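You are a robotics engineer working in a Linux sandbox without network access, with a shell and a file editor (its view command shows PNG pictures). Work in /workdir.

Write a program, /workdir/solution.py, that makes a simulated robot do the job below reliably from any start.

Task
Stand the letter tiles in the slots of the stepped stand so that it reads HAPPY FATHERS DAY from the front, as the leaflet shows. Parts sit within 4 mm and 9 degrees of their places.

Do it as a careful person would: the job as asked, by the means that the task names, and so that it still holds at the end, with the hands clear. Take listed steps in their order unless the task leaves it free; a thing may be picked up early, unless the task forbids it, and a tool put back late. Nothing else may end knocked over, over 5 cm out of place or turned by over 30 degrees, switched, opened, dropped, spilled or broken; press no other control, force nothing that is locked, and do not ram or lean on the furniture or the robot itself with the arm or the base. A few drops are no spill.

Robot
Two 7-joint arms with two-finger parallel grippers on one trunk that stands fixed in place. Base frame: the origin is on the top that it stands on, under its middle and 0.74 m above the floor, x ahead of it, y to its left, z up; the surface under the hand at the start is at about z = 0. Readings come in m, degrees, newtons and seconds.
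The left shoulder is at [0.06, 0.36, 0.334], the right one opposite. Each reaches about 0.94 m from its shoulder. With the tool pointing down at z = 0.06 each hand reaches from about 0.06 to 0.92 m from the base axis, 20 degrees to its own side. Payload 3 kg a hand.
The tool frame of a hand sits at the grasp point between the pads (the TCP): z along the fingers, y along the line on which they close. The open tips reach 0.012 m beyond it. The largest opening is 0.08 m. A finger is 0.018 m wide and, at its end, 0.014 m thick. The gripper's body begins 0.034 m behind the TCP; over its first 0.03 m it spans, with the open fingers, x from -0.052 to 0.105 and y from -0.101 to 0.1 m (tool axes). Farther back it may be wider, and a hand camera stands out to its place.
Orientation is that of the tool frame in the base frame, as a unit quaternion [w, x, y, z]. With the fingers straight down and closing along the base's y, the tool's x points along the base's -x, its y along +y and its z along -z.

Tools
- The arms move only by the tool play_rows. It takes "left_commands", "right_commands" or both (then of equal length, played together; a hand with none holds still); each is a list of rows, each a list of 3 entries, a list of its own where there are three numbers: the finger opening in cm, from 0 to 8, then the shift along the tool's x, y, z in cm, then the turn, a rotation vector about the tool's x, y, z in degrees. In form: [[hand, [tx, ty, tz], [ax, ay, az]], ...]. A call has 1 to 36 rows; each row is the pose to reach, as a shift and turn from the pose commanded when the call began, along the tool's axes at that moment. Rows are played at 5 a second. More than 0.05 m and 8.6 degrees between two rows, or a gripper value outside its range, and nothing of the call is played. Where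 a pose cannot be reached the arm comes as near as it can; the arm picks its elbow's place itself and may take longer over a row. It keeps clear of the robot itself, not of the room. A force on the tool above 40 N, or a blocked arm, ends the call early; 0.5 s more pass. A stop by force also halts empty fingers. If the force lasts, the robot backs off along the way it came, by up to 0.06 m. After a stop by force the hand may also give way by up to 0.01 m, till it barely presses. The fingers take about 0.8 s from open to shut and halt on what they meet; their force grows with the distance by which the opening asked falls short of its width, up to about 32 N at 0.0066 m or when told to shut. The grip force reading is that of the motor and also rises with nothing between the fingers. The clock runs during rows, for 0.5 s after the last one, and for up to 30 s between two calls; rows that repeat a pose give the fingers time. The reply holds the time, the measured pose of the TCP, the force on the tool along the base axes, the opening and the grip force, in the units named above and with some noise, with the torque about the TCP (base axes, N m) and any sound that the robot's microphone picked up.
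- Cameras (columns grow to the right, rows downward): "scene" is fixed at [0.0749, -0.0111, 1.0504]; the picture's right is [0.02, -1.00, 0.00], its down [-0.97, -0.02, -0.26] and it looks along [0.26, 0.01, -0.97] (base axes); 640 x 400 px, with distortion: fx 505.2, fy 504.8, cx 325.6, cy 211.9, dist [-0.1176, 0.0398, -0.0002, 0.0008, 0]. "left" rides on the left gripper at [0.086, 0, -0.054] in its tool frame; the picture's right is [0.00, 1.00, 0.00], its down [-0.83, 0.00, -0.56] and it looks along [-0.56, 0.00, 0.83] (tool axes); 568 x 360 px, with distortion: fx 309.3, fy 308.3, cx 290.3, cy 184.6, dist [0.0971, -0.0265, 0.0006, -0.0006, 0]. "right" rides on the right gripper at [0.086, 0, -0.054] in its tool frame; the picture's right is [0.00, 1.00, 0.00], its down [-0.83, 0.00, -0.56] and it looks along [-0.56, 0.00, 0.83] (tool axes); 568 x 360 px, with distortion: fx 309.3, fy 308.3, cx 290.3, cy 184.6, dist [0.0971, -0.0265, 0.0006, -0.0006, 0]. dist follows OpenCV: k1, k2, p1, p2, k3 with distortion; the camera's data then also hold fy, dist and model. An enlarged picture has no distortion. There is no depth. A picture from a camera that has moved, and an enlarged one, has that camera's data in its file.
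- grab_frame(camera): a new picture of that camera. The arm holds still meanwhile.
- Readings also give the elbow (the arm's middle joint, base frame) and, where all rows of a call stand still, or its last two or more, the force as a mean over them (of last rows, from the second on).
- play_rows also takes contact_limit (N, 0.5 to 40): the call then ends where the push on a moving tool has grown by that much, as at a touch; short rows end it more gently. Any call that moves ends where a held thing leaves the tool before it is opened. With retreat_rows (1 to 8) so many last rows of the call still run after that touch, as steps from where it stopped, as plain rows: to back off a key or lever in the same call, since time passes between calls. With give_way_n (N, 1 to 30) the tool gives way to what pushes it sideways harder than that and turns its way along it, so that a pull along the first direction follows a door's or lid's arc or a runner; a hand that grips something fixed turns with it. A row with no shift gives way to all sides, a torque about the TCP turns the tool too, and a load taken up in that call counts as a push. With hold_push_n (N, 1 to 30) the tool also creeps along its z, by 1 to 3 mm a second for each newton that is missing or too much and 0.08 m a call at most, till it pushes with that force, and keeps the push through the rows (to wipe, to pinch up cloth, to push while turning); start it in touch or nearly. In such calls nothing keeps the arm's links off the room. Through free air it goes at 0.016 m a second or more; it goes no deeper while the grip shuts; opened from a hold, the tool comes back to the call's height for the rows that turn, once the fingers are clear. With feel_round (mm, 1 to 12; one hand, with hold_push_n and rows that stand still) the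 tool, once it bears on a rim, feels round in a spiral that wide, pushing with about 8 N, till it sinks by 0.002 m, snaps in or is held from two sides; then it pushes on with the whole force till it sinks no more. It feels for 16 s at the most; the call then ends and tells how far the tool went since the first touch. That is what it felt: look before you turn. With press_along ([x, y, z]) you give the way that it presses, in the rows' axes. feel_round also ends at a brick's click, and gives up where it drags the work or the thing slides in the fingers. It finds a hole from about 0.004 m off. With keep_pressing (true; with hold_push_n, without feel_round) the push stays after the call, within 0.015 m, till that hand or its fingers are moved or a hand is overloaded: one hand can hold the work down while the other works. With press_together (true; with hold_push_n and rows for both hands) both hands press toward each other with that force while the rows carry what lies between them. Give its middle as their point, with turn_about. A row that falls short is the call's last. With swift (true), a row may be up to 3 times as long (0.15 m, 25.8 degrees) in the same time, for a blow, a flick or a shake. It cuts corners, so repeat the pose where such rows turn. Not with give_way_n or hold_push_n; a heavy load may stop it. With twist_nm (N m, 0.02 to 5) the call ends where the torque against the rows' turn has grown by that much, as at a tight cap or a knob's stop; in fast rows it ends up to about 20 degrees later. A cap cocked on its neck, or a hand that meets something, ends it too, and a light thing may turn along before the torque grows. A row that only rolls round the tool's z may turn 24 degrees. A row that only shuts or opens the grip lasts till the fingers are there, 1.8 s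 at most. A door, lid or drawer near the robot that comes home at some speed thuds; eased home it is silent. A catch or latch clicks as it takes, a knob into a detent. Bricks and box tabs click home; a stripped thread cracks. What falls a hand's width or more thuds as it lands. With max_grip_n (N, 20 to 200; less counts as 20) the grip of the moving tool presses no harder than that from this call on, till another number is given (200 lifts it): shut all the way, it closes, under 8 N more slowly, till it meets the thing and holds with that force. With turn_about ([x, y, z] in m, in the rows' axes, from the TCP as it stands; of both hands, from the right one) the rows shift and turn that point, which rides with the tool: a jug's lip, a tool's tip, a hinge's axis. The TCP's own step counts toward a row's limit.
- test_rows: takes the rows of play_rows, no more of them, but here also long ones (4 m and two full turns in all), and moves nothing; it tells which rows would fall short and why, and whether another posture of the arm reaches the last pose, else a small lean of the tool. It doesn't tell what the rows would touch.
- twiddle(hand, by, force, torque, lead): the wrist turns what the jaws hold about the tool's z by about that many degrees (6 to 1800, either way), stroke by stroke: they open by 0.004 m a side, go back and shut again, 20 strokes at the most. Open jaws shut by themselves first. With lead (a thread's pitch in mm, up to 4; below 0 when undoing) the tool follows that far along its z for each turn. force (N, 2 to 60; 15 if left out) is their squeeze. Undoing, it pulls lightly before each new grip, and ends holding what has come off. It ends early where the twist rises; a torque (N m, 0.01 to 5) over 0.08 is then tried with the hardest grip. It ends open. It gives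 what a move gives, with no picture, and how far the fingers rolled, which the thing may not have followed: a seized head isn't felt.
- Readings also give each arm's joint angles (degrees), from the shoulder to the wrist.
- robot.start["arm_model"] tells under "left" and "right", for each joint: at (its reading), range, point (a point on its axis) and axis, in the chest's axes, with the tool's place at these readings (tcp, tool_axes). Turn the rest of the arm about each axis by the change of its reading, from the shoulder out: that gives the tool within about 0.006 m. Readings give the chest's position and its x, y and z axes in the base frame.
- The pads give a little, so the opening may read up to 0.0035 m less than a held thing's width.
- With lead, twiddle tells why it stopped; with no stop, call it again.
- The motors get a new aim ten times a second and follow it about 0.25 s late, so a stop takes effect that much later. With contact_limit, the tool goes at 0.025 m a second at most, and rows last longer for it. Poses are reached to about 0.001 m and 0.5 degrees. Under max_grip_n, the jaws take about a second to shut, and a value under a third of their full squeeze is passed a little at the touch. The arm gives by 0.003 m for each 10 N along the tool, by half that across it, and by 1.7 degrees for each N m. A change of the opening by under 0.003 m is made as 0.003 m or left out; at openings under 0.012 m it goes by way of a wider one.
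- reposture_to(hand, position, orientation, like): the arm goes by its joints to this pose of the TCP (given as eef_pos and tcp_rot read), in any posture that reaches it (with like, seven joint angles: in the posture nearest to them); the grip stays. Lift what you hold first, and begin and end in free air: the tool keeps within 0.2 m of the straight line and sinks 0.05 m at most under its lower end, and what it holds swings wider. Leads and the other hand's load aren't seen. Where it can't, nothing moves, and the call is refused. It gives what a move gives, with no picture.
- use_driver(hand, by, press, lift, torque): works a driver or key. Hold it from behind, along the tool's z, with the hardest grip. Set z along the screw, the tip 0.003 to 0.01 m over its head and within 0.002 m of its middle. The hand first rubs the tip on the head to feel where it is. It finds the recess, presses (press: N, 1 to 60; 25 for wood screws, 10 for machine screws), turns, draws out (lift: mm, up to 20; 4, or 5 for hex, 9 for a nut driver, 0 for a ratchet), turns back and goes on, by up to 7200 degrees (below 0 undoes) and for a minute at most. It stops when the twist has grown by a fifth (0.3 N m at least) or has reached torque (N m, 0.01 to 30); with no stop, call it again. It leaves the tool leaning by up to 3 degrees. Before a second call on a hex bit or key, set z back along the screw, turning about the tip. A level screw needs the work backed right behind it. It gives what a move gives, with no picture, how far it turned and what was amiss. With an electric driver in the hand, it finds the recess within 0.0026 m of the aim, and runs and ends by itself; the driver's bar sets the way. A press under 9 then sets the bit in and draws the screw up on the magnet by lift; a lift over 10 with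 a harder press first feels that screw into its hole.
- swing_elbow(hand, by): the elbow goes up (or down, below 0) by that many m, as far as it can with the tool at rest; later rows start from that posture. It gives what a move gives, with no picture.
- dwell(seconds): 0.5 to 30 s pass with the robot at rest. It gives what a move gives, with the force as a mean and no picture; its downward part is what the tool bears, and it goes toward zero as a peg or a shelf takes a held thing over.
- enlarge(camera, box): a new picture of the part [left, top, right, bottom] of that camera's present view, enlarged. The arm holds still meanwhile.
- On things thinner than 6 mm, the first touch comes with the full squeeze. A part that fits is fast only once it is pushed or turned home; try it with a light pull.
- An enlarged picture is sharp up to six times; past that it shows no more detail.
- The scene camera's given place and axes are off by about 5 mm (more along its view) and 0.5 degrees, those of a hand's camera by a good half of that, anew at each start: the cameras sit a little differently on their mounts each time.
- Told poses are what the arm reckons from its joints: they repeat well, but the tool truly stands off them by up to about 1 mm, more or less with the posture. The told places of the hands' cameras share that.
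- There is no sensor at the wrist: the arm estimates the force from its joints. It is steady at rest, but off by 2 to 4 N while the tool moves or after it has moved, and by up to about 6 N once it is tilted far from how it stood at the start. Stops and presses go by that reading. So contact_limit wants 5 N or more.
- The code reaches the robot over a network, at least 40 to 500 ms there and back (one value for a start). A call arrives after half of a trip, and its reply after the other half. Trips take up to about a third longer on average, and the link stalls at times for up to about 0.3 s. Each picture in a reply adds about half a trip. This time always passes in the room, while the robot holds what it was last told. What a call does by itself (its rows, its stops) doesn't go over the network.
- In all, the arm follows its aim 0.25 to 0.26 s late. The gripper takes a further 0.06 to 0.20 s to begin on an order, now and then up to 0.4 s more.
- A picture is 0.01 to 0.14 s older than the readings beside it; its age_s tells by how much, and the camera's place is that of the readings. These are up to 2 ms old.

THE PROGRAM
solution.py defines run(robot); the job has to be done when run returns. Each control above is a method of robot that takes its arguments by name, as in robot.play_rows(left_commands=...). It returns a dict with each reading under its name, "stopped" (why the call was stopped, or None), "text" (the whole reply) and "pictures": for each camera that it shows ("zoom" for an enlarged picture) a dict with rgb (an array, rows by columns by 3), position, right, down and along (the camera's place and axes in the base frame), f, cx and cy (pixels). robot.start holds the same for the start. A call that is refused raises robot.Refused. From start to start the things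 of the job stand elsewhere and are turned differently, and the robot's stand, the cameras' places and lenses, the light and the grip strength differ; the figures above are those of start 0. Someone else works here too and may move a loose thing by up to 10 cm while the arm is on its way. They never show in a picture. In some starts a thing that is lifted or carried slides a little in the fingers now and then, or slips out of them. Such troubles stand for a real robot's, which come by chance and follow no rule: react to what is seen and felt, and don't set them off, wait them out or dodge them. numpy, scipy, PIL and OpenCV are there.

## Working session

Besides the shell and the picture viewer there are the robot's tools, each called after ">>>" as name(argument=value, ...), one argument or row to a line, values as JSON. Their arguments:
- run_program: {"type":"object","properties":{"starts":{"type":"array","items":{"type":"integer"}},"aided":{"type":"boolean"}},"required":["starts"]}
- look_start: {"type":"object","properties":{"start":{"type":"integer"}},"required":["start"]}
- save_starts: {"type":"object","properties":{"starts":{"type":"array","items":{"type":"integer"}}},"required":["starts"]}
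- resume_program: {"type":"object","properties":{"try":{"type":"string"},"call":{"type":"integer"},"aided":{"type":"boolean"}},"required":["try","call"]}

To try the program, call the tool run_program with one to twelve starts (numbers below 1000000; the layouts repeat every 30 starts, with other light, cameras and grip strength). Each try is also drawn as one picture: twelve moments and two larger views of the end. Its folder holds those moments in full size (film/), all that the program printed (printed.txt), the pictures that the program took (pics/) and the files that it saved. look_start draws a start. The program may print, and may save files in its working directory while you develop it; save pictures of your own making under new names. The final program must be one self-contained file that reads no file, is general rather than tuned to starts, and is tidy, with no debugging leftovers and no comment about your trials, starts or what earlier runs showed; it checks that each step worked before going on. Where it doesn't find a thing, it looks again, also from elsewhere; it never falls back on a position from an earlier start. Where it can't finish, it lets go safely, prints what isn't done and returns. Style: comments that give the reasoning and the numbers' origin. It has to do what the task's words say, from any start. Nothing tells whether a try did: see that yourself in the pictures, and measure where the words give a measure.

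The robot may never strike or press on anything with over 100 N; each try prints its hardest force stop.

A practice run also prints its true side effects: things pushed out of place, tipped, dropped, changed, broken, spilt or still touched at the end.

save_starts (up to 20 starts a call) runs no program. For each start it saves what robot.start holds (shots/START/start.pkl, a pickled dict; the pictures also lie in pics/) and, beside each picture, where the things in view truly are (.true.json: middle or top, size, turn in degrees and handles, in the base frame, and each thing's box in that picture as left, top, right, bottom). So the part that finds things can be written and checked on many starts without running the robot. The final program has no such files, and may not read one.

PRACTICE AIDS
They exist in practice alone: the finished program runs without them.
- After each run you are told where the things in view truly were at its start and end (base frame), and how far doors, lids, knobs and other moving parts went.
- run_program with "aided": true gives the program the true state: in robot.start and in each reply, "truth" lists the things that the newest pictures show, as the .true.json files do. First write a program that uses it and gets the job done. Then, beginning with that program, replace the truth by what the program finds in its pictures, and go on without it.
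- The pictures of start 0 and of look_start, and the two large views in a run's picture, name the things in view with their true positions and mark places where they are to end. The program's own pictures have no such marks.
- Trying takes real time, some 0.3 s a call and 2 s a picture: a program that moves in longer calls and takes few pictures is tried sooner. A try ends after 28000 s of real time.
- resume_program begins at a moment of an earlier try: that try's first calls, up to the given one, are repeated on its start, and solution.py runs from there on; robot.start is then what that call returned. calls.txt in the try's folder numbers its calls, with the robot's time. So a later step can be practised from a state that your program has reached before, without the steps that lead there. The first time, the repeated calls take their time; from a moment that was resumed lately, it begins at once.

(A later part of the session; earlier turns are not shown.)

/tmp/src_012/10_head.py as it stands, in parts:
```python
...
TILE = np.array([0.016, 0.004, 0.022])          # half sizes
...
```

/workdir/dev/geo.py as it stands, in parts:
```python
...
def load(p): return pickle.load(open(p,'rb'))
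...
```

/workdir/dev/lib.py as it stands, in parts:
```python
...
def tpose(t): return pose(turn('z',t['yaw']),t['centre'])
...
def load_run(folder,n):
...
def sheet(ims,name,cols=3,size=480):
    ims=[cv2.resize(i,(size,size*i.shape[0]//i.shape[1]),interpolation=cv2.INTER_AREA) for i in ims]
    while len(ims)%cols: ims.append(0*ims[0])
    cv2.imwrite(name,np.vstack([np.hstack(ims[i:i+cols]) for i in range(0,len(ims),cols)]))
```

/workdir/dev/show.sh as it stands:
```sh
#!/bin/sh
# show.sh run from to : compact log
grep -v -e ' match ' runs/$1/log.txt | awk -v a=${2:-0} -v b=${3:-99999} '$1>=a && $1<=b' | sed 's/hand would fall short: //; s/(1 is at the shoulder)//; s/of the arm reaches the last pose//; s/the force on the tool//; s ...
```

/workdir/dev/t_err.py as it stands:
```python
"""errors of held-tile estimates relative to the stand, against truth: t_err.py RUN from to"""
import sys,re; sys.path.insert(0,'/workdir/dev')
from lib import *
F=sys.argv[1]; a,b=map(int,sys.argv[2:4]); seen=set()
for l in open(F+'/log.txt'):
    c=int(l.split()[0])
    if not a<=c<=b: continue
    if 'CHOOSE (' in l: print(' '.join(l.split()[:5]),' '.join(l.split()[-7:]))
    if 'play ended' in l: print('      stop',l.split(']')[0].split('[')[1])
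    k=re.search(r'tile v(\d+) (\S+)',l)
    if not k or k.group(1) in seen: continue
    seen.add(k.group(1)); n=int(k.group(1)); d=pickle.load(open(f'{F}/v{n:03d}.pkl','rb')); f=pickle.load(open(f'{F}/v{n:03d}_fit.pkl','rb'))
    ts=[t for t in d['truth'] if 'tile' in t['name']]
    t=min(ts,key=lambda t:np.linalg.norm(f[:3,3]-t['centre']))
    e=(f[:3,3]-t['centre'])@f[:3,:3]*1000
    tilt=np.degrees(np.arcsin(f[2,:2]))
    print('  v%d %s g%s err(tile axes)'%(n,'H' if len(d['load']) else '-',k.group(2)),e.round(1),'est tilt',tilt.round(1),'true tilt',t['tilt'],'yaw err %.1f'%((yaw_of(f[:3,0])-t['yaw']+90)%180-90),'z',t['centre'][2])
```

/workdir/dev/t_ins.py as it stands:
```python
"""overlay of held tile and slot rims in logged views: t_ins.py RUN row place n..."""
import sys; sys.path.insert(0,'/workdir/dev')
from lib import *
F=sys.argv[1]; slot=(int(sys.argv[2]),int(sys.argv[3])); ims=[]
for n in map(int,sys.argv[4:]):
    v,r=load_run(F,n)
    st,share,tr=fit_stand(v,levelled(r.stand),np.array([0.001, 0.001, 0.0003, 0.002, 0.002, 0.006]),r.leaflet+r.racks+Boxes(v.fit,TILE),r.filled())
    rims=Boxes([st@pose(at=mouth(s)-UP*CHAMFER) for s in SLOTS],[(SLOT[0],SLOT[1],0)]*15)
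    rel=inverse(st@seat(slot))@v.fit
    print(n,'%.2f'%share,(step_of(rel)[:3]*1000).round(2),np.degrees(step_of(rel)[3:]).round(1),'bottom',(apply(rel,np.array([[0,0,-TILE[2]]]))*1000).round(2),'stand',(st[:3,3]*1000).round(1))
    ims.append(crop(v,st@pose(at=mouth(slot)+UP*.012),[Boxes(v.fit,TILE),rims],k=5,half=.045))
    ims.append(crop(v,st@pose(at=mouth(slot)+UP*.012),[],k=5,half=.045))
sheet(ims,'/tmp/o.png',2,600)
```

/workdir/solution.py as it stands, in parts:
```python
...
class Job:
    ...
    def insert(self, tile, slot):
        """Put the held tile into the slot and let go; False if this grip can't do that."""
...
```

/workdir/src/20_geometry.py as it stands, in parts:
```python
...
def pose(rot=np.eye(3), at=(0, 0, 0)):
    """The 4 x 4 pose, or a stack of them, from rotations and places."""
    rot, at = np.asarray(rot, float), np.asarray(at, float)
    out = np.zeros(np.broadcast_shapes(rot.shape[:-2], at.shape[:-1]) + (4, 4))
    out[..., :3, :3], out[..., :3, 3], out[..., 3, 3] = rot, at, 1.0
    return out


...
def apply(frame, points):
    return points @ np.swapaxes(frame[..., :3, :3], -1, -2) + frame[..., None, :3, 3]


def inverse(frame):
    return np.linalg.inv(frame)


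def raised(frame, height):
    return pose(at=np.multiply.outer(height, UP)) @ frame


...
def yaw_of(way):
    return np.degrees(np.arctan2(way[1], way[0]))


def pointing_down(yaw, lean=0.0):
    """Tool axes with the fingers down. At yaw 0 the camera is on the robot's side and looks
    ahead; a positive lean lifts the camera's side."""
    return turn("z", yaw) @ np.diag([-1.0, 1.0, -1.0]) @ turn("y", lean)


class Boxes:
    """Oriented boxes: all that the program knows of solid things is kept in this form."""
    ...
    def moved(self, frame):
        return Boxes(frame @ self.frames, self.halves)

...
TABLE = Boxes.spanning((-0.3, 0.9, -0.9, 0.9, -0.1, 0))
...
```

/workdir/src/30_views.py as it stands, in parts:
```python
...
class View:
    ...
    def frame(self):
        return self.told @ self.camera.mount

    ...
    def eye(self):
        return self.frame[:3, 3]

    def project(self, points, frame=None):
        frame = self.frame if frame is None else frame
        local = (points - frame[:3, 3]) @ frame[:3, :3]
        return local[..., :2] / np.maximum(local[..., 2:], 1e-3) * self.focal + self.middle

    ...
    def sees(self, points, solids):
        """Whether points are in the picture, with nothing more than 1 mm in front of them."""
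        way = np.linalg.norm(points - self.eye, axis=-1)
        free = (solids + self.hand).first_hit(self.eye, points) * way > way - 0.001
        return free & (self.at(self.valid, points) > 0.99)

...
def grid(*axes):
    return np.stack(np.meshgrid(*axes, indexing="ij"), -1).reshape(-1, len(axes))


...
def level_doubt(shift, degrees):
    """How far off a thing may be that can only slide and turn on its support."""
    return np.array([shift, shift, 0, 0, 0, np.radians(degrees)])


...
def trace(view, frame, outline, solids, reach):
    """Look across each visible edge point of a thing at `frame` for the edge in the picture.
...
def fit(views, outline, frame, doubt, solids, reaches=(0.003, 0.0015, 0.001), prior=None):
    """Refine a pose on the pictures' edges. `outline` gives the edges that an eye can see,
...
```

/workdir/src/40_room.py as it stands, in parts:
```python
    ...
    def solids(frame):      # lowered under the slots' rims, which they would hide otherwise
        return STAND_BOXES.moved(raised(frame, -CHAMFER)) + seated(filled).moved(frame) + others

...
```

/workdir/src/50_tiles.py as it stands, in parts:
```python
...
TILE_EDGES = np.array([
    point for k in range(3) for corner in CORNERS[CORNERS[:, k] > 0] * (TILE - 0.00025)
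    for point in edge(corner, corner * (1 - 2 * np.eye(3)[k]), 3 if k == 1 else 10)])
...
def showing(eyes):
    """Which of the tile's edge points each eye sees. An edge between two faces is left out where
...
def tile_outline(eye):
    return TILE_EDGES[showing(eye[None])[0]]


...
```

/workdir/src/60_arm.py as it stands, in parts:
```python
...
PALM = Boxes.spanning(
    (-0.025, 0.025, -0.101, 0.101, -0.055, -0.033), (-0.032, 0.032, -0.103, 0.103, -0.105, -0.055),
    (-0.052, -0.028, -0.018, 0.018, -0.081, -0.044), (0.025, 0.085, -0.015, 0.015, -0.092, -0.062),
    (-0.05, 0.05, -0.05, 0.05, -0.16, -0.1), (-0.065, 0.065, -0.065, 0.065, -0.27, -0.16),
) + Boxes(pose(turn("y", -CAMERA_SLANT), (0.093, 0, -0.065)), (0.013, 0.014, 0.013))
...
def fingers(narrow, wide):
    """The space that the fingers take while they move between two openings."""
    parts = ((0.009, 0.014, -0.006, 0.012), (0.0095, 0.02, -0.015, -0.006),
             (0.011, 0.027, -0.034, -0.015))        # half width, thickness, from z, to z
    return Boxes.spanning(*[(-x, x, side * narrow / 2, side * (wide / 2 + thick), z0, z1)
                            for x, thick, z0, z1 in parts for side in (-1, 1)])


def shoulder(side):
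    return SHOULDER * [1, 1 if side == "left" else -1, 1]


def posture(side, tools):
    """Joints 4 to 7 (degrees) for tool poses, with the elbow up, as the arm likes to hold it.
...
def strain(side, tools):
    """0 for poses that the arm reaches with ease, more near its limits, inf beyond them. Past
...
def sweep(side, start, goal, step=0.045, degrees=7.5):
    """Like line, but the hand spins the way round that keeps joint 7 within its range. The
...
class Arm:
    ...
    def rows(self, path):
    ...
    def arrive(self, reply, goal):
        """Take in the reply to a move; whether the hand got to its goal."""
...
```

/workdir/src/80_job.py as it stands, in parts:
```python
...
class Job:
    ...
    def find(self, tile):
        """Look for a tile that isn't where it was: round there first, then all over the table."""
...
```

```bash
cd /workdir && W=150 sh dev/show.sh 014_start11 0 99999 | grep -v -e ' tile v' -e ' stand v' -e 'test:' -e ' tests' -e 'search' -e 'changed by' -e 'play ended' -e 'claim . None' | head -70
```

```text
 24 calibrate True [ 1.8 -4. -4.2] [-0.2 -0.4 0.1] [270. 34. 0.] z[ 0. 0. 10.] y[-3. 9. 0.] yaw 18.31
 54 calibrate True [-1.2 -0.2 0.7] [-0.2 -0.1 0. ] [270. 34. 0.] z[ 0. 0. 10.] y[-3. 9. 0.] yaw 18.36
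 87 CHOOSE (0, 0) H [285. 331. 27.] z[ 0. 0. 10.] y[10. -0. 0.] right x lean 20 front g185 slot
 119 CHOOSE (0, 0) H [ 500. -254. 23.] z[ 0. 0. 10.] y[ 5. -9. 0.] read right x lean 0 front g177 slot
 140 STOP stopped in row 17 (right hand): the held thing left the tool; the comm thud
 140 MISHAP the tile left the fingers
 140 MISHAP the H is neither in the slot nor in the fingers
 177 FOUND H [ 336. -101. 22.] z[-0. -0. 10.] y[9. 5. 0.] True
 177 CHOOSE (0, 0) H [ 336. -101. 22.] z[-0. -0. 10.] y[9. 5. 0.] read right x lean 10 front g181 slot
 213 claim H (0, 0) True
 224 CHOOSE (0, 2) P [ 200. -219. 27.] z[ 0. 0. 10.] y[10. -0. 0.] left y lean 10 blind g692 slot
 296 CHOOSE (0, 2) P [ 499. -255. 22.] z[-0. 0. 10.] y[10. -0. 0.] right x lean 0 front g177 slot
 313 STOP stopped in row 15 (right hand): the held thing left the tool; the comm thud
 313 MISHAP the tile left the fingers
 313 MISHAP the P is neither in the slot nor in the fingers
 350 FOUND P [398. -90. 4.] z[-10. 3. 0.] y[ -0. 0. -10.] False
 350 CHOOSE (0, 2) P [398. -90. 4.] z[-10. 3. 0.] y[ -0. 0. -10.] right z lean 90 front g869 [ 500. -255. 4.] z[-10. 0. 0.] y[ -0. 0. -10.]
 360 MISHAP the P needs another grip
 377 CHOOSE (0, 2) P [398. -90. 4.] z[-10. 3. 0.] y[ 0. -0. 10.] left z lean 90 blind g904 [ 460. -175. 4.] z[ 5. -9. 0.] y[-0. 0. 10.]
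 406 CHOOSE (0, 2) P [ 460. -175. 4.] z[ 5. -9. 0.] y[-0. -0. 10.] left z lean 90 blind g904 [ 460. -175. 4.] z[ 5. -9. 0.] y[-0. 0. 10.]
 433 CHOOSE (0, 2) P [ 460. -174. 3.] z[ 5. -9. 0.] y[-0. -0. 10.] left z lean 90 blind g910 [ 460. -175. 4.] z[ 5. -9. 0.] y[-0. 0. 10.]
 461 CHOOSE (0, 2) P [ 460. -175. 3.] z[ 5. -9. 0.] y[-0. -0. 10.] left z lean 90 blind g940 [ 460. -175. 4.] z[ 5. -9. 0.] y[-0. 0. 10.]
 505 STOP stopped (left hand): passed its limit at 157 N ( None
 508 CHOOSE (0, 2) P [ 460. -175. 4.] z[ 5. -9. -0.] y[-0. -0. 10.] right x lean 60 blind g83 [ 500. -255. 22.] z[ 0. 0. 10.] y[ -0. -10. 0.]
 552 CHOOSE (0, 2) P [ 500. -256. 23.] z[-0. 0. 10.] y[ 0. -10. 0.] right x lean 10 front g181 slot
 556 MISHAP the P needs another grip
 573 CHOOSE (0, 2) P [ 500. -254. 22.] z[ -0. -0. -10.] y[ 0. -10. 0.] read left x lean 180 front g155 [320. -75. 22.] z[ -0. -0. -10.] y[-5. -9. 0.]
 598 CHOOSE (0, 2) P [320. -75. 21.] z[ -0. -0. -10.] y[-5. -9. 0.] read left y lean 135 blind g466 [320. -75. 16.] z[9. 5. 0.] y[ 5. -9. 0.]
 644 CHOOSE (0, 4) Y [200. 331. 27.] z[ 0. 0. 10.] y[10. -0. 0.] right x lean 60 blind g197 slot
 698 claim Y (0, 4) True
 708 CHOOSE (0, 1) A [ 284. -250. 27.] z[ 0. 0. 10.] y[10. -0. 0.] read left y lean 10 blind g698 slot
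 779 CHOOSE (0, 1) A [439. 205. 24.] z[-0. -0. 10.] y[ 5. -9. 0.] read right y lean 0 blind g620 slot
 812 claim A (0, 1) True
 826 CHOOSE (0, 3) P [321. -76. 16.] z[9. 5. 0.] y[ 5. -9. -0.] read left z lean 90 front g815 [400. -55. 16.] z[-5. -9. 0.] y[-9. 5. 0.]
 854 CHOOSE (0, 3) P [400. -55. 15.] z[-5. -9. -0.] y[-9. 5. -0.] read left y lean 45 blind g663 slot
 892 claim P (0, 3) True
 892 CHOOSE (1, 0) F [ 200. -157. 27.] z[ 0. 0. 10.] y[10. -0. 0.] left y lean 0 blind g619 slot
 929 CHOOSE (1, 0) F [320. -76. 22.] z[-0. 0. 10.] y[-9. 5. -0.] left y lean 0 blind g619 slot
 968 claim F (1, 0) True
 968 CHOOSE (1, 2) T [ 285. -188. 27.] z[ 0. 0. 10.] y[10. 0. 0.] read left x lean 10 front g179 slot
 1012 claim T (1, 2) True
 1012 CHOOSE (1, 4) E [ 369. -188. 27.] z[ 0. 0. 10.] y[10. 0. 0.] read left x lean 10 blind g203 slot
 1082 STOP stopped (left hand): passed its limit at 55 N (t None
 1082 REFUSED reposture_to it found no way there; nothing moved
 1148 CHOOSE (1, 6) S [ 200. -281. 27.] z[ 0. 0. 10.] y[10. -0. 0.] left x lean 30 blind g209 [320. -75. 22.] z[ 0. 0. 10.] y[10. -0. 0.]
 1197 CHOOSE (1, 6) S [320. -75. 20.] z[-0. -0. 10.] y[10. 0. 0.] right x lean 10 front g181 slot
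 1228 claim S (1, 6) True
 1228 CHOOSE (1, 1) A [284. 269. 27.] z[ 0. 0. 10.] y[10. -0. 0.] right y lean 10 blind g624 slot
 1272 claim A (1, 1) True
 1272 CHOOSE (1, 3) H [200. 269. 27.] z[ 0. 0. 10.] y[10. -0. 0.] right x lean 20 blind g205 [440. 285. 22.] z[ 0. 0. 10.] y[-5. -9. 0.]
 1307 CHOOSE (1, 3) H [441. 286. 22.] z[-0. -0. 10.] y[-5. -9. -0.] right y lean 0 blind g620 slot
 1354 claim H (1, 3) True
 1354 CHOOSE none (1, 5)
 1354 CHOOSE (2, 0) D [369. 300. 27.] z[ 0. 0. 10.] y[10. -0. 0.] read right x lean 10 front g181 slot
 1402 claim D (2, 0) True
 1412 CHOOSE (2, 2) Y [ 369. -250. 27.] z[ 0. 0. 10.] y[10. -0. 0.] read left x lean 10 blind g203 slot
 1452 claim Y (2, 2) True
 1452 CHOOSE none (2, 1)
 1466 INSPECT True
 1477 CHOOSE (0, 2) P [370. 362. 27.] z[ 0. 0. 10.] y[10. 0. 0.] read right y lean 10 blind g627 slot
 1533 CHOOSE (0, 2) P [440. 285. 25.] z[ 0. 0. 10.] y[ 5. -9. -0.] read right y lean 0 blind g620 slot
 1601 CHOOSE (0, 2) P [400. -55. 26.] z[ 0. 0. 10.] y[ 5. -9. 0.] read right y lean 0 blind g620 slot
 1656 CHOOSE (0, 2) P [441. 206. 26.] z[ 0. 0. 10.] y[ 5. -9. -0.] read right y lean 0 blind g620 slot
 1716 CHOOSE (0, 2) P [400. -55. 26.] z[ 0. 0. 10.] y[ 5. -9. 0.] read right y lean 0 blind g620 slot
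 1777 CHOOSE (0, 2) P [401. -54. 25.] z[-0. 0. 10.] y[ 5. -9. 0.] read right y lean 0 blind g620 slot
 1837 CHOOSE (0, 2) P [440. 206. 26.] z[ 0. 0. 10.] y[ 5. -9. 0.] read right y lean 0 blind g620 slot
 1897 CHOOSE (0, 2) P [400. -54. 26.] z[ 0. 0. 10.] y[ 5. -9. -0.] read right y lean 0 blind g620 slot
 1958 CHOOSE (0, 2) P [400. -55. 26.] z[ 0. 0. 10.] y[ 5. -9. 0.] read right y lean 0 blind g620 slot
 2017 CHOOSE (0, 2) P [400. -55. 26.] z[ 0. 0. 10.] y[ 5. -9. -0.] read right y lean 0 blind g620 slot
 2078 CHOOSE (0, 2) P [400. -55. 26.] z[ 0. 0. 10.] y[ 5. -9. -0.] read right y lean 0 blind g620 slot
```

```bash
cd /workdir && for r in 014_start11 014_start5; do grep -h 'test:' runs/$r/log.txt | sed 's/.*(row [0-9]*: //; s/; short by.*degrees//; s/of the arm re.*//; s/[0-9.]* m//g' | cut -c1-90 | sort | uniq -c | sort -rn | head -8; done; W=190 sh dev/show.sh 014_start11 350 508 | grep -v -e ' tile v' -e ' stand v'| head -40; grep -n "157" runs/014_start11/calls.txt | head -3
```

```text
    134 the arm wouldeet the other arm; another posture 
     30 the arm wouldeet the other arm; no clear posture reaches the last pose from here;
     20 the arm wouldeet the other arm; no clear posture reaches the last pose from here; 
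     17 the arm is stretched; another posture 
     12 the arm is stretched; no clear posture reaches the last pose from here; it does with
     12 the arm is stretched; no clear posture reaches the last pose from here; it does wi
      8 the arm wouldeet the other arm; no clear posture reaches the last pose from here; it does
      8 the arm wouldeet the other arm; no clear posture reaches the last pose from here
    131 the arm wouldeet the other arm; another posture 
     16 the arm wouldeet the other arm; no clear posture reaches the last pose from here; it does
      8 the arm wouldeet the other arm; no clear posture reaches the last pose from here; it doe
      4 the arm wouldeet the other arm; no clear posture reaches the last pose from here; it d
      4 the arm wouldeet the other arm; no clear posture reaches the last pose from here; it 
      4 the arm wouldeet the other arm; no clear posture reaches the last pose from here; 
      4 the arm is stretched; no clear posture reaches the last pose from here; it does with 
      4 the arm is stretched; another posture 
 350 search P ['0.95 [398. -90. 4.]']
 350 FOUND P [398. -90. 4.] z[-10. 3. 0.] y[ -0. 0. -10.] False
 350 claim P None False
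 350 CHOOSE (0, 2) P [398. -90. 4.] z[-10. 3. 0.] y[ -0. 0. -10.] right z lean 90 front g869 [ 500. -255. 4.] z[-10. 0. 0.] y[ -0. 0. -10.]
 360 MISHAP the P needs another grip
 377 CHOOSE (0, 2) P [398. -90. 4.] z[-10. 3. 0.] y[ 0. -0. 10.] left z lean 90 blind g904 [ 460. -175. 4.] z[ 5. -9. 0.] y[-0. 0. 10.]
 406 claim P None False
 406 CHOOSE (0, 2) P [ 460. -175. 4.] z[ 5. -9. 0.] y[-0. -0. 10.] left z lean 90 blind g904 [ 460. -175. 4.] z[ 5. -9. 0.] y[-0. 0. 10.]
 433 claim P None False
 433 CHOOSE (0, 2) P [ 460. -174. 3.] z[ 5. -9. 0.] y[-0. -0. 10.] left z lean 90 blind g910 [ 460. -175. 4.] z[ 5. -9. 0.] y[-0. 0. 10.]
 461 claim P None False
 461 CHOOSE (0, 2) P [ 460. -175. 3.] z[ 5. -9. 0.] y[-0. -0. 10.] left z lean 90 blind g940 [ 460. -175. 4.] z[ 5. -9. 0.] y[-0. 0. 10.]
 494 claim P None False
 505 STOP stopped (left hand): passed its limit at 157 N ( None
 508 CHOOSE (0, 2) P [ 460. -175. 4.] z[ 5. -9. -0.] y[-0. -0. 10.] right x lean 60 blind g83 [ 500. -255. 22.] z[ 0. 0. 10.] y[ -0. -10. 0.]
157:157 256.4 s play_rows
930:930 1570.2 s play_rows
931:931 1570.3 s grab_frame
```

```bash
cd /workdir
cat src/10_head.py src/20_geometry.py src/30_views.py src/40_room.py src/50_tiles.py src/55_scene.py src/60_arm.py src/70_plan.py > solution.py
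cat >> solution.py <<'E'
import pickle
def run(robot):
    L,R=Arm(robot,'left'),Arm(robot,'right'); data=[]
    def to(arm,goal):
        q4,_,q6,q7=posture(arm.side,goal[None])[:,0]; x,y,z,w=Rotation.from_matrix(goal[:3,:3]).as_quat()
        o=goal[:3,3]-shoulder(arm.side); s=np.sign(shoulder(arm.side)[1])
        rep=robot.reposture_to(hand=arm.side,position=goal[:3,3].tolist(),orientation=[w,x,y,z],like=[float(-s*yaw_of(o)),-20,0,float(q4),0,float(q6),float(q7)])
        arm.arrive(rep,goal); print(arm.side,rep[arm.side+'_joint angles'],rep[arm.side+'_elbow'],rep['stopped'])
    to(L,pose(pointing_down(0),(0.33,0.36,0.45)))
    to(R,pose(pointing_down(0),(0.33,-0.06,0.40)))
    rng=np.random.default_rng(0)
    for name,park in (('side',(0.28,0.74,0.4)),('high',(0.30,0.36,0.75))):
        to(L,pose(pointing_down(0),park))
        for p in ((0.2,0.269),(0.2,0.331),(0.2,0.392),(0.25,0.28),(0.25,0.342),(0.25,0.392),(0.285,0.392)):
            out=''
            for yaw,sg in ((0,1),(180,-1),(90,0),(-90,0)):
                out+=' '
                for lean in ((0,10,20,30,45) if sg else (-20,0,20,40)):
                    best=None
                    rot=pointing_down(yaw,lean*(sg or 1))
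                    g=pose(rot,(*p,0.047))
                    if not np.isfinite(strain('right',g[None])[0]): out+='_'; continue
                    up=raised(g,0.13)
                    path=list(sweep('right',R.aim,up,0.15,45))+[g,raised(g,0.06),up]
                    t=robot.test_rows(**R.rows(path))['text']; ok='fall short' not in t
                    out+='Y' if ok else ('o' if 'other arm' in t else 's' if 'stretch' in t else '?'); data.append((name,g,ok,t[:200]))
            print(name,p,out)
    for k in range(260):
        az,r=np.radians(rng.uniform(-70,25)),rng.uniform(0.125,0.26)
        g=pose(pointing_down(rng.uniform(-180,180),rng.uniform(-45,45)),(0.06+r*np.cos(az),0.36+r*np.sin(az),rng.choice([0.045,0.045,0.1,0.17])))
        if not np.isfinite(strain('right',g[None])[0]): continue
        out=pose(at=(0.12*np.cos(az),0.12*np.sin(az)-.03,0))@g
        if not np.isfinite(strain('right',out[None])[0]): out=pose(at=(0.03,-.12,0))@g
        path=list(sweep('right',R.aim,out,0.15,45))+[g]
        t=robot.test_rows(**R.rows(path))['text']; data.append(('rand',g,'fall short' not in t,t[:260],out,len(path)))
    pickle.dump(data,open('data.pkl','wb'))
    print(robot.start['arm_model']['left'])
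E
python3 -c "
import sys; sys.path.insert(0,'dev')
from lib import *
print(pointing_down(0,30)[:,2],pointing_down(180,-30)[:,2])"
```

```text
[-0.5    0.    -0.866] [-0.5    0.    -0.866]
```

>>> run_program(
  starts=[0],
  aided=true,
)

```text
start 0: the program ran to its end; ended at 41 s after 345 calls; force stops 0; side effects: none; picture: runs/015_start0/film.png
truly, at the start (base frame, m): letter stand middle [0.363, -0.005, 0.039], turned 83.0 degrees; letter tile middle [0.25, 0.218, 0.027], turned -90.0 degrees; letter tile middle [0.335, -0.301, 0.027], turned -90.0 degrees; letter tile middle [0.42, 0.311, 0.027], turned -90.0 degrees; letter tile middle [0.25, -0.27, 0.027], turned -90.0 degrees; letter tile middle [0.25, 0.28, 0.027], turned -90.0 degrees; letter tile middle [0.25, -0.208, 0.027], turned -90.0 degrees; letter tile middle [0.335, 0.218, 0.027], turned -90.0 degrees; letter tile middle [0.335, -0.239, 0.027], turned -90.0 degrees; letter tile middle [0.335, 0.28, 0.027], turned -90.0 degrees; letter tile middle [0.42, -0.239, 0.027], turned -90.0 degrees; letter tile middle [0.335, 0.342, 0.027], turned -90.0 degrees; letter tile middle [0.25, -0.332, 0.027], turned -90.0 degrees; letter tile middle [0.42, 0.249, 0.027], turned -90.0 degrees; letter tile middle [0.25, 0.342, 0.027], turned -90.0 degrees; letter tile middle [0.42, -0.301, 0.027], turned -90.0 degrees
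truly, at the end (base frame, m): letter stand middle [0.363, -0.005, 0.039], turned 83.0 degrees; letter tile middle [0.25, 0.218, 0.027], turned -90.0 degrees; letter tile middle [0.335, -0.301, 0.027], turned -90.0 degrees; letter tile middle [0.42, 0.311, 0.027], turned -90.0 degrees; letter tile middle [0.25, 0.28, 0.027], turned -90.0 degrees; letter tile middle [0.335, 0.218, 0.027], turned -90.0 degrees; letter tile middle [0.335, -0.239, 0.027], turned -90.0 degrees; letter tile middle [0.335, 0.28, 0.027], turned -90.0 degrees; letter tile middle [0.42, -0.239, 0.027], turned -90.0 degrees; letter tile middle [0.335, 0.342, 0.027], turned -90.0 degrees; letter tile middle [0.42, 0.249, 0.027], turned -90.0 degrees; letter tile middle [0.25, 0.342, 0.027], turned -90.0 degrees; letter tile middle [0.42, -0.301, 0.027], turned -90.0 degrees; leaflet middle [0.604, -0.088, 0.133], turned -94.0 degrees
left [-0.2, -53.6, 0.0, 145.6, 0.2, 87.8, 0.0] [-0.1451, 0.359, 0.5882] None
right [45.9, -28.0, 1.9, 136.7, 0.8, 71.1, 47.3] [0.0049, -0.4119, 0.652] None
left [-59.2, -21.3, -0.8, 130.9, -0.1, 70.5, -59.7] [0.0399, 0.3279, 0.6581] None
side (0.2, 0.269)  oo?oY ooYYY ?oo_ oo__
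side (0.2, 0.331)  ooooo ooooY ooo_ oo_o
side (0.2, 0.392)  ooo__ ooo__ oo__ _o_o
side (0.25, 0.28)  YYYYY YYYYY Yoo_ oo__
side (0.25, 0.342)  oooYY ooYYY oo__ _o__
side (0.25, 0.392)  oo___ oo___ oo__ _o_o
side (0.285, 0.392)  o____ o____ oo__ _o_o
left [0.0, -30.7, 0.0, 80.8, 0.1, 129.7, 0.2] [-0.0301, 0.3601, 0.648] None
high (0.2, 0.269)  ???YY YYYYY ??o_ o?__
high (0.2, 0.331)  ooo?Y o?YYY ooo_ oo_o
high (0.2, 0.392)  ooo__ ooY__ oo__ _o_o
high (0.25, 0.28)  YYYYY YYYYY YY?_ ?Y__
high (0.25, 0.342)  ??YYY YYYYY ??__ _?__
high (0.25, 0.392)  o?___ YY___ ?o__ _?_o
high (0.285, 0.392)  Y____ Y____ YY__ _Y_o
{'at': [-6.34, -17.07, 26.61, 138.22, 8.97, 57.46, 14.41], 'range': [[-164.0, 164.0], [-99.0, 99.0], [-164.0, 164.0], [6.0, 174.0], [-164.0, 164.0], [-33.0, 179.0], [-209.0, 119.0]], 'point': [[0.06, 0.36, 0.0], [0.06, 0.36, 0.0], [-0.0322, 0.3497, 0.3021], [0.042, 0.3208, 0.3238], [0.3948, 0.217, 0.1859], [0.3948, 0.217, 0.1859], [0.48, 0.1951, 0.0789]], 'axis': [[0.0, 0.0, -1.0], [-0.1105, 0.9939, 0.0], [0.2917, 0.0324, -0.9559], [0.3268, 0.9359, 0.1315], [-0.8165, 0.2095, 0.538], [0.2486, 0.9686, 0.0], [0.0001, 0.0, 1.0]], 'slides': [False, False, False, False, False, False, False], 'tcp': [0.48, 0.1951, -0.0211], 'tool_axes': [[-1.0, -0.0004, 0.0001], [-0.0004, 1.0, 0.0], [-0.0001, 0.0, -1.0]]}
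```

```bash
cd /workdir && python3 - <<'E'
import sys,re,collections; sys.path.insert(0,'dev')
from lib import *
D=pickle.load(open('runs/015_start0/data.pkl','rb'))
c=collections.Counter((d[0],re.sub(r'[\d.]+','#',d[3][d[3].find('(row'):])[:70]) for d in D if not d[2])
for k,v in c.most_common(14): print(v,k)
print([d[3] for d in D if d[2]][0])
print([d[3] for d in D if d[0]=='rand' and not d[2]][0])
print(sum(d[0]=='rand' for d in D),sum(d[0]=='rand' and d[2] for d in D))
E
```

```text
60 ('side', '(row #: the arm would meet the other arm; short by # m and # degrees; ')
38 ('rand', "(row #: the arm would meet the robot's body; short by # m and # degree")
36 ('rand', '(row #: the arm would meet the other arm; short by # m and # degrees; ')
25 ('high', '(row #: the arm would meet the other arm; short by # m and # degrees; ')
18 ('high', "(row #: the arm would meet the robot's body; short by # m and # degree")
2 ('side', "(row #: the arm would meet the robot's body; short by # m and # degree")
1 ('rand', '(row #: joint #, # at its end (# is at the shoulder); short by # m and')
every row is in reach
right hand would fall short: row 5 (row 5: the arm would meet the other arm; short by 0.03 m and 0.0 degrees; no clear posture reaches the last pose from here)
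175 100
```

```bash
cd /workdir && python3 dev/t_err.py runs/014_start11 1716 1790; cat > dev/t_tr.py <<'E'
"""traces of tile fits: t_tr.py RUN n..."""
import sys; sys.path.insert(0,'/workdir/dev')
from lib import *
F=sys.argv[1]; ims=[]
for n in map(int,sys.argv[2:]):
    v,r=load_run(F,n); f=v.fit
    t=min(r.tiles,key=lambda t:np.linalg.norm(t.frame[:3,3]-f[:3,3])*(1 if t.resting else .01)); t.resting=False
    pts,px,nm,ok=trace(v,f,tile_outline(apply(inverse(f),v.eye[None])[0]),r.solids()+TABLE,0.001)
    k=6; im=cv2.resize(v.rgb[...,::-1].astype(np.uint8),None,fx=k,fy=k,interpolation=cv2.INTER_CUBIC).copy()
    im=(255*(im/255.)**.6).astype(np.uint8)
    for p,q,o in zip(v.project(apply(f,pts)),px,ok):
        cv2.circle(im,tuple(((p+.5)*k-.5).astype(int)),2,(0,255,255),-1)
        if o: cv2.circle(im,tuple(((q+.5)*k-.5).astype(int)),2,(0,0,255),-1)
    c=v.project(f[:3,3][None])[0]; R=.036*v.focal[0]/np.linalg.norm(v.eye-f[:3,3])
    ims.append(cv2.getRectSubPix(im,(int(2*R*k),int(2*R*k)),(float(c[0]*k),float(c[1]*k))))
sheet(ims,'/tmp/o.png',min(3,len(ims)),500)
E
```

```text
  v181 - g1.00 err(tile axes) [ 3.9 -1.4  3.6] est tilt [1.2 0.1] true tilt 0 yaw err -0.4 z 0.022
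1716 CHOOSE (0, 2) P right y lean 0 blind g620 slot
  v182 - g1.00 err(tile axes) [ 3.6 -1.3  3.6] est tilt [1.  0.1] true tilt 0 yaw err -0.4 z 0.022
  v183 H g0.97 err(tile axes) [ 3.3 -0.1  3.5] est tilt [-3.1 -0.4] true tilt 1 yaw err 0.3 z 0.143
  v184 H g0.86 err(tile axes) [ 3.2 -0.6  0.9] est tilt [ 3.4 -0.2] true tilt 2 yaw err 0.4 z 0.101
      stop  -0.6  -0.1 -11.3
  v185 H g0.86 err(tile axes) [ 3.4 -0.3  2.4] est tilt [-1.1  0.1] true tilt 3 yaw err -0.2 z 0.102
      stop   0.3  -0.  -11.6
  v186 H g0.96 err(tile axes) [ 3.4 -1.   2.4] est tilt [-0.5  0. ] true tilt 2 yaw err 1.0 z 0.101
      stop   0.8  -0.5 -11.8
  v187 H g0.82 err(tile axes) [ 4.3 -0.5  2.2] est tilt [ 2.5 -0.1] true tilt 2 yaw err 1.1 z 0.101
      stop  -0.    0.6 -11.3
  v188 H g0.73 err(tile axes) [ 4.3 -0.2  1.7] est tilt [-2.5  0.3] true tilt 5 yaw err 1.3 z 0.102
  v189 H g0.84 err(tile axes) [ 3.5 -1.4  3.9] est tilt [-4.1 -0.6] true tilt 2 yaw err -0.1 z 0.05
      stop  0.9  0.3 -4.9
  v190 - g0.94 err(tile axes) [ 2.1 -1.1  2.6] est tilt [-0.1  0.1] true tilt 0 yaw err 0.1 z 0.022
1777 CHOOSE (0, 2) P right y lean 0 blind g620 slot
  v191 - g0.94 err(tile axes) [ 2.4 -1.3  2.7] est tilt [-0.9  0.1] true tilt 0 yaw err 0.1 z 0.022
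```

```bash
cd /workdir && python3 dev/t_tr.py runs/014_start11 182 183 184
```

```text
(no output)
```

View /tmp/o.png

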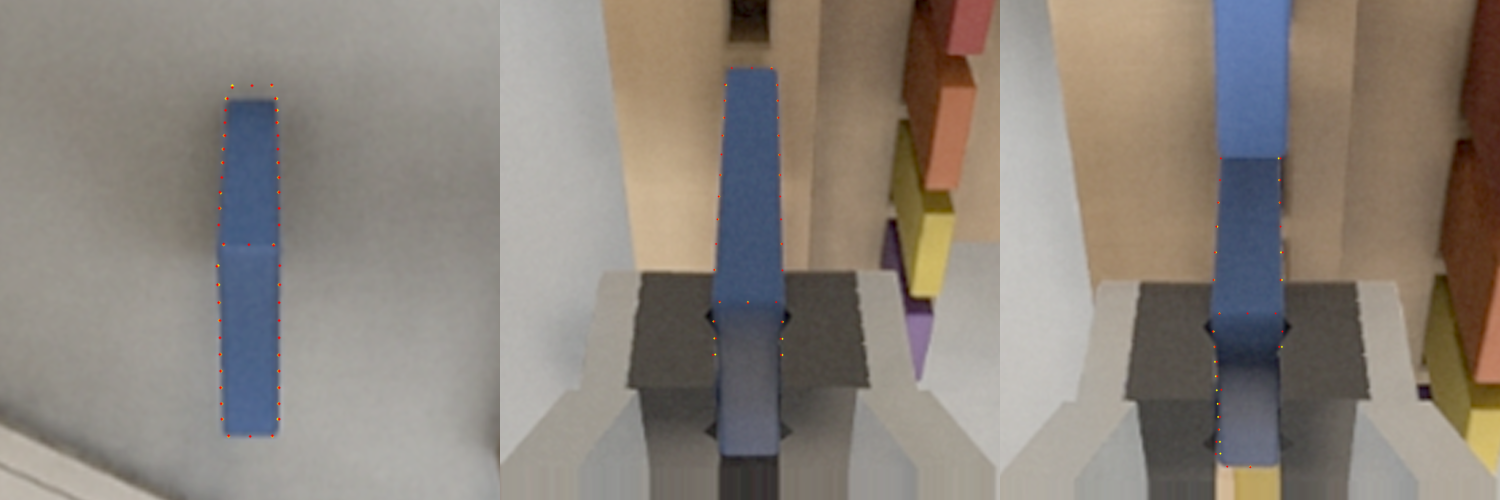

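```bash
cd /workdir && cat > dev/t_edge.py <<'E'
"""offsets of traced tile edges from the sharp box, at the true height"""
import sys,re,collections; sys.path.insert(0,'/workdir/dev')
from lib import *
SH=TILE_EDGES.copy(); SH[:,:3]=np.where(SH[:,3:6]==0,np.sign(SH[:,:3])*TILE,SH[:,:3])
def outl(eye): return SH[showing(eye[None])[0]]
rows=[]
for F in sys.argv[1:]:
  first=False
  for l in open(F+'/log.txt'):
    if 'CHOOSE (' in l: first=True; L=l.split()[4]
    k=re.search(r'tile v(\d+) (\S+)',l)
    if not k or not first: continue
    first=False; n=int(k.group(1)); v,r=load_run(F,n); f=v.fit
    t=min([t for t in v.d['truth'] if 'tile' in t['name']],key=lambda t:np.linalg.norm(f[:3,3]-t['centre']))
    if t['tilt']!=0 or t['centre'][2] not in(.027,.022): continue
    tt=min(r.tiles,key=lambda t:np.linalg.norm(t.frame[:3,3]-f[:3,3])); tt.resting=False
    g,sh,tr=fit([v],outl,tpose(t),level_doubt(.002,2),lambda f:r.solids()+TABLE,(.002,.001,.001))
    eye=apply(inverse(g),v.eye[None])[0]; o=outl(eye); o=o[v.sees(apply(g,o[:,:3]),r.solids()+TABLE)]
    pts,px,nm,ok=trace(v,g,o,r.solids()+TABLE,.001)
    cor=np.sign(o[:,:3])*(o[:,3:6]==0); nrm=np.cross(o[:,3:6],eye-o[:,:3]); nrm/=np.linalg.norm(nrm,axis=1)[:,None]; nrm*=np.sign((nrm*cor).sum(1))[:,None]
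    sil=(nrm*cor).min(1)>=-1e-9
    P=v.project(apply(g,pts)); d=v.project(apply(g,pts+.001*nrm))-P; off=((px-P)*d).sum(1)/(d*d).sum(1)
    cls='face' if abs(eye[1])>abs(eye[0]) else 'edge'
    for ax in range(3):
        for near in (0,1):
            m=ok&(o[:,3+ax]!=0)&(sil==near)
            if m.sum()>=2: rows.append((cls,'xyz'[ax],near,np.median(off[m&((cor*np.arange(1,4)).sum(1)>0)]) if (m&((cor*np.arange(1,4)).sum(1)>0)).any() else np.nan,off[m].mean(),np.degrees(np.arccos(abs(nrm[m]).max(1))).mean(),L,F[-2:]))
G=collections.defaultdict(list)
for r in rows: G[r[:3]].append(r)
for k,v in sorted(G.items()): print(k,len(v),'off %.2f +- %.2f'%(np.median([r[4] for r in v]),np.std([r[4] for r in v])),'angle %.0f'%np.mean([r[5] for r in v]))
for key in (('face','z',1),('edge','z',1)):
    H=collections.defaultdict(list)
    for r in G[key]: H[r[7],r[6]].append(r[4])
    print(key,' '.join('%s%s:%.2f'%(*k,np.median(v)) for k,v in sorted(H.items())))
E
python3 dev/t_edge.py runs/014_start5 runs/014_start11 runs/014_start0
```

```text
Traceback (most recent call last):
  File "/workdir/dev/t_edge.py", line 14, in <module>
    t=min([t for t in v.d['truth'] if 'tile' in t['name']],key=lambda t:np.linalg.norm(f[:3,3]-t['centre']))
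ValueError: min() iterable argument is empty
```

```bash
cd /workdir && sed -i "s/^    t=min(\[t for t in v.d\['truth'\] if 'tile' in t\['name'\]\],key=\(.*\))$/    t=min([t for t in v.d['truth'] if 'tile' in t['name']],key=\1,default=None)\n    if t is None: continue/" dev/t_edge.py && python3 dev/t_edge.py runs/014_start5 runs/014_start11 runs/014_start0
```

```text
('edge', 'x', 1) 46 off -0.08 +- 0.07 angle 2
('edge', 'y', 0) 40 off -0.01 +- 0.08 angle 34
('edge', 'y', 1) 44 off -0.42 +- 0.17 angle 35
('edge', 'z', 1) 46 off -0.09 +- 0.09 angle 3
('face', 'x', 0) 38 off -0.03 +- 0.11 angle 32
('face', 'x', 1) 40 off -0.35 +- 0.24 angle 31
('face', 'y', 1) 41 off -0.27 +- 0.11 angle 8
('face', 'z', 1) 41 off -0.18 +- 0.18 angle 12
('face', 'z', 1) 11D:-0.34 11E:-0.00 11H:-0.27 11P:-0.11 11S:-0.10 11T:-0.32 11Y:0.02 t0A:-0.18 t0H:-0.18 t0P:-0.06 t0Y:0.08 t5A:-0.27 t5D:-0.32 t5E:-0.07 t5F:0.04 t5H:-0.04 t5P:-0.06 t5S:0.03 t5T:-0.24 t5Y:0.11
('edge', 'z', 1) 11A:-0.14 11E:-0.16 11F:-0.16 11H:-0.11 11P:-0.07 t0P:-0.18 t5A:-0.16 t5H:-0.14 t5P:-0.02 t5R:-0.18
```

```bash
cd /workdir
python3 - <<'E'
import sys,re,collections; sys.path.insert(0,'dev')
from lib import *
D=[d for d in pickle.load(open('runs/015_start0/data.pkl','rb')) if d[0]=='rand']
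out=[]
for d in D:
    g=d[1]
    if not d[2]:
        k=re.search(r'\(row (\d+): (.*?); short by ([\d.]+) m',d[3])
        if not k or int(k.group(1))!=d[5]: continue
        sh=float(k.group(3)); u=d[4][:3,3]-g[:3,3]; g=pose(at=u/np.linalg.norm(u)*sh)@g; why=k.group(2)[19:]
        parts=[]
        for name,b in (('fing',fingers(.08,.08)),)+tuple(('p%d'%i,Boxes(PALM.frames[i],PALM.halves[i])) for i in range(7)):
            c=b.moved(g); pts=np.concatenate([apply(f,grid(*[np.linspace(-1,1,9)]*3)*h) for f,h in zip(c.frames,c.halves)])
            r=np.linalg.norm(pts[:,:2]-(0.06,0.36),axis=1); i=r.argmin(); parts.append((r[i],name,pts[i,2],yaw_of(pts[i]-(0.06,0.36,0))))
        parts.sort(); out.append((why,parts[0],parts[1][:2]))
out.sort(key=lambda o:(o[0],o[1][1],o[1][3]))
for o in out: print(o[0][:12],'%s r%.0f z%.0f az%.0f'%(o[1][1],o[1][0]*1000,o[1][2]*1000,o[1][3]),'%s %.0f'%(o[2][1],o[2][0]*1000),end=' | ')
E
```

```text
nd (1 is at  p6 r170 z288 az-69 p3 187 | the other ar p0 r54 z211 az-21 p1 56 | the other ar p1 r94 z225 az-65 p0 96 | the other ar p1 r84 z230 az-61 p0 86 | the other ar p1 r69 z262 az-60 p5 83 | the other ar p1 r77 z226 az-60 p0 83 | the other ar p1 r87 z178 az-53 p0 102 | the other ar p1 r70 z225 az-52 p0 77 | the other ar p1 r110 z177 az-51 p5 118 | the other ar p1 r95 z189 az-44 p5 109 | the other ar p1 r63 z230 az-31 p0 65 | the other ar p1 r64 z232 az-24 p0 69 | the other ar p1 r79 z244 az-22 p0 98 | the other ar p1 r59 z272 az-11 p0 62 | the other ar p1 r93 z162 az-9 p0 95 | the other ar p1 r85 z248 az-6 p0 91 | the other ar p5 r62 z259 az-92 p4 119 | the other ar p5 r71 z381 az-80 p4 135 | the other ar p5 r69 z290 az-74 p4 101 | the other ar p5 r77 z310 az-60 p1 96 | the other ar p5 r48 z378 az-58 p4 114 | the other ar p5 r66 z320 az-52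 p1 79 | the other ar p5 r40 z359 az-50 p4 86 | the other ar p5 r62 z362 az-46 p1 90 | the other ar p5 r37 z324 az-39 p4 67 | the other ar p5 r82 z362 az-36 p4 109 | the other ar p5 r97 z231 az-18 p1 108 | the other ar p5 r43 z305 az-17 p4 100 | the other ar p5 r65 z271 az-14 p6 107 | the other ar p5 r72 z372 az-7 p4 106 | the other ar p5 r53 z344 az-4 p1 79 | the other ar p5 r79 z191 az-2 p4 114 | the other ar p5 r75 z310 az8 p1 88 | the other ar p5 r20 z269 az21 p4 75 | the other ar p5 r83 z318 az27 p4 135 | the other ar p6 r87 z204 az-34 p3 98 | the robot's  p0 r98 z141 az-32 p1 98 | the robot's  p0 r94 z86 az-28 p1 94 | the robot's  p0 r92 z86 az-8 p1 98 | the robot's  p1 r92 z107 az-74 p0 107 | the robot's  p1 r103 z99 az-64 p0 104 | the robot's  p1 r96 z133 az-62 p5 97 | the robot's  p1 r102 z107 az-60 p0 103 | the robot's  p1 r101 z118 az-57 p0 103 | the robot's  p1 r88 z134 az-55 p0 103 | the robot's  p1 r93 z103 az-49 p0 97 | the robot's  p1 r100 z105 az-46 p0 102 | the robot's  p1 r105 z99 az-39 p0 108 | the robot's  p1 r94 z135 az-38 p0 105 | the robot's  p1 r126 z108 az-37 p0 127 | the robot's  p1 r93 z101 az-30 p0 98 | the robot's  p1 r92 z205 az-30 p5 93 | the robot's  p1 r94 z137 az-23 p0 100 | the robot's  p1 r94 z137 az-19 p0 101 | the robot's  p1 r100 z119 az-15 p0 103 | the robot's  p1 r90 z106 az-11 p0 93 | the robot's  p1 r97 z108 az-10 p0 99 | the robot's  p1 r96 z136 az-7 p0 104 | the robot's  p1 r87 z144 az-3 p0 95 | the robot's  p1 r95 z108 az-1 p0 96 | the robot's  p1 r89 z104 az-0 p0 93 | the robot's  p1 r100 z124 az3 p0 103 | the robot's  p1 r96 z114 az28 p5 97 | the robot's  p2 r102 z102 az3 p4 119 | the robot's  p5 r53 z227 az-91 p4 94 | the robot's  p5 r84 z354 az-68 p6 102 | the robot's  p5 r78 z205 az-59 p4 95 | the robot's  p5 r52 z250 az-47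 p4 78 | the robot's  p5 r68 z288 az-28 p1 93 | the robot's  p5 r50 z311 az-3 p6 101 | the robot's  p5 r9 z217 az3 p4 90 | the robot's  p6 r102 z152 az-75 p3 116 | the robot's  p6 r103 z118 az-40 p5 120 | the robot's  p6 r103 z129 az-31 p3 123 | 
```

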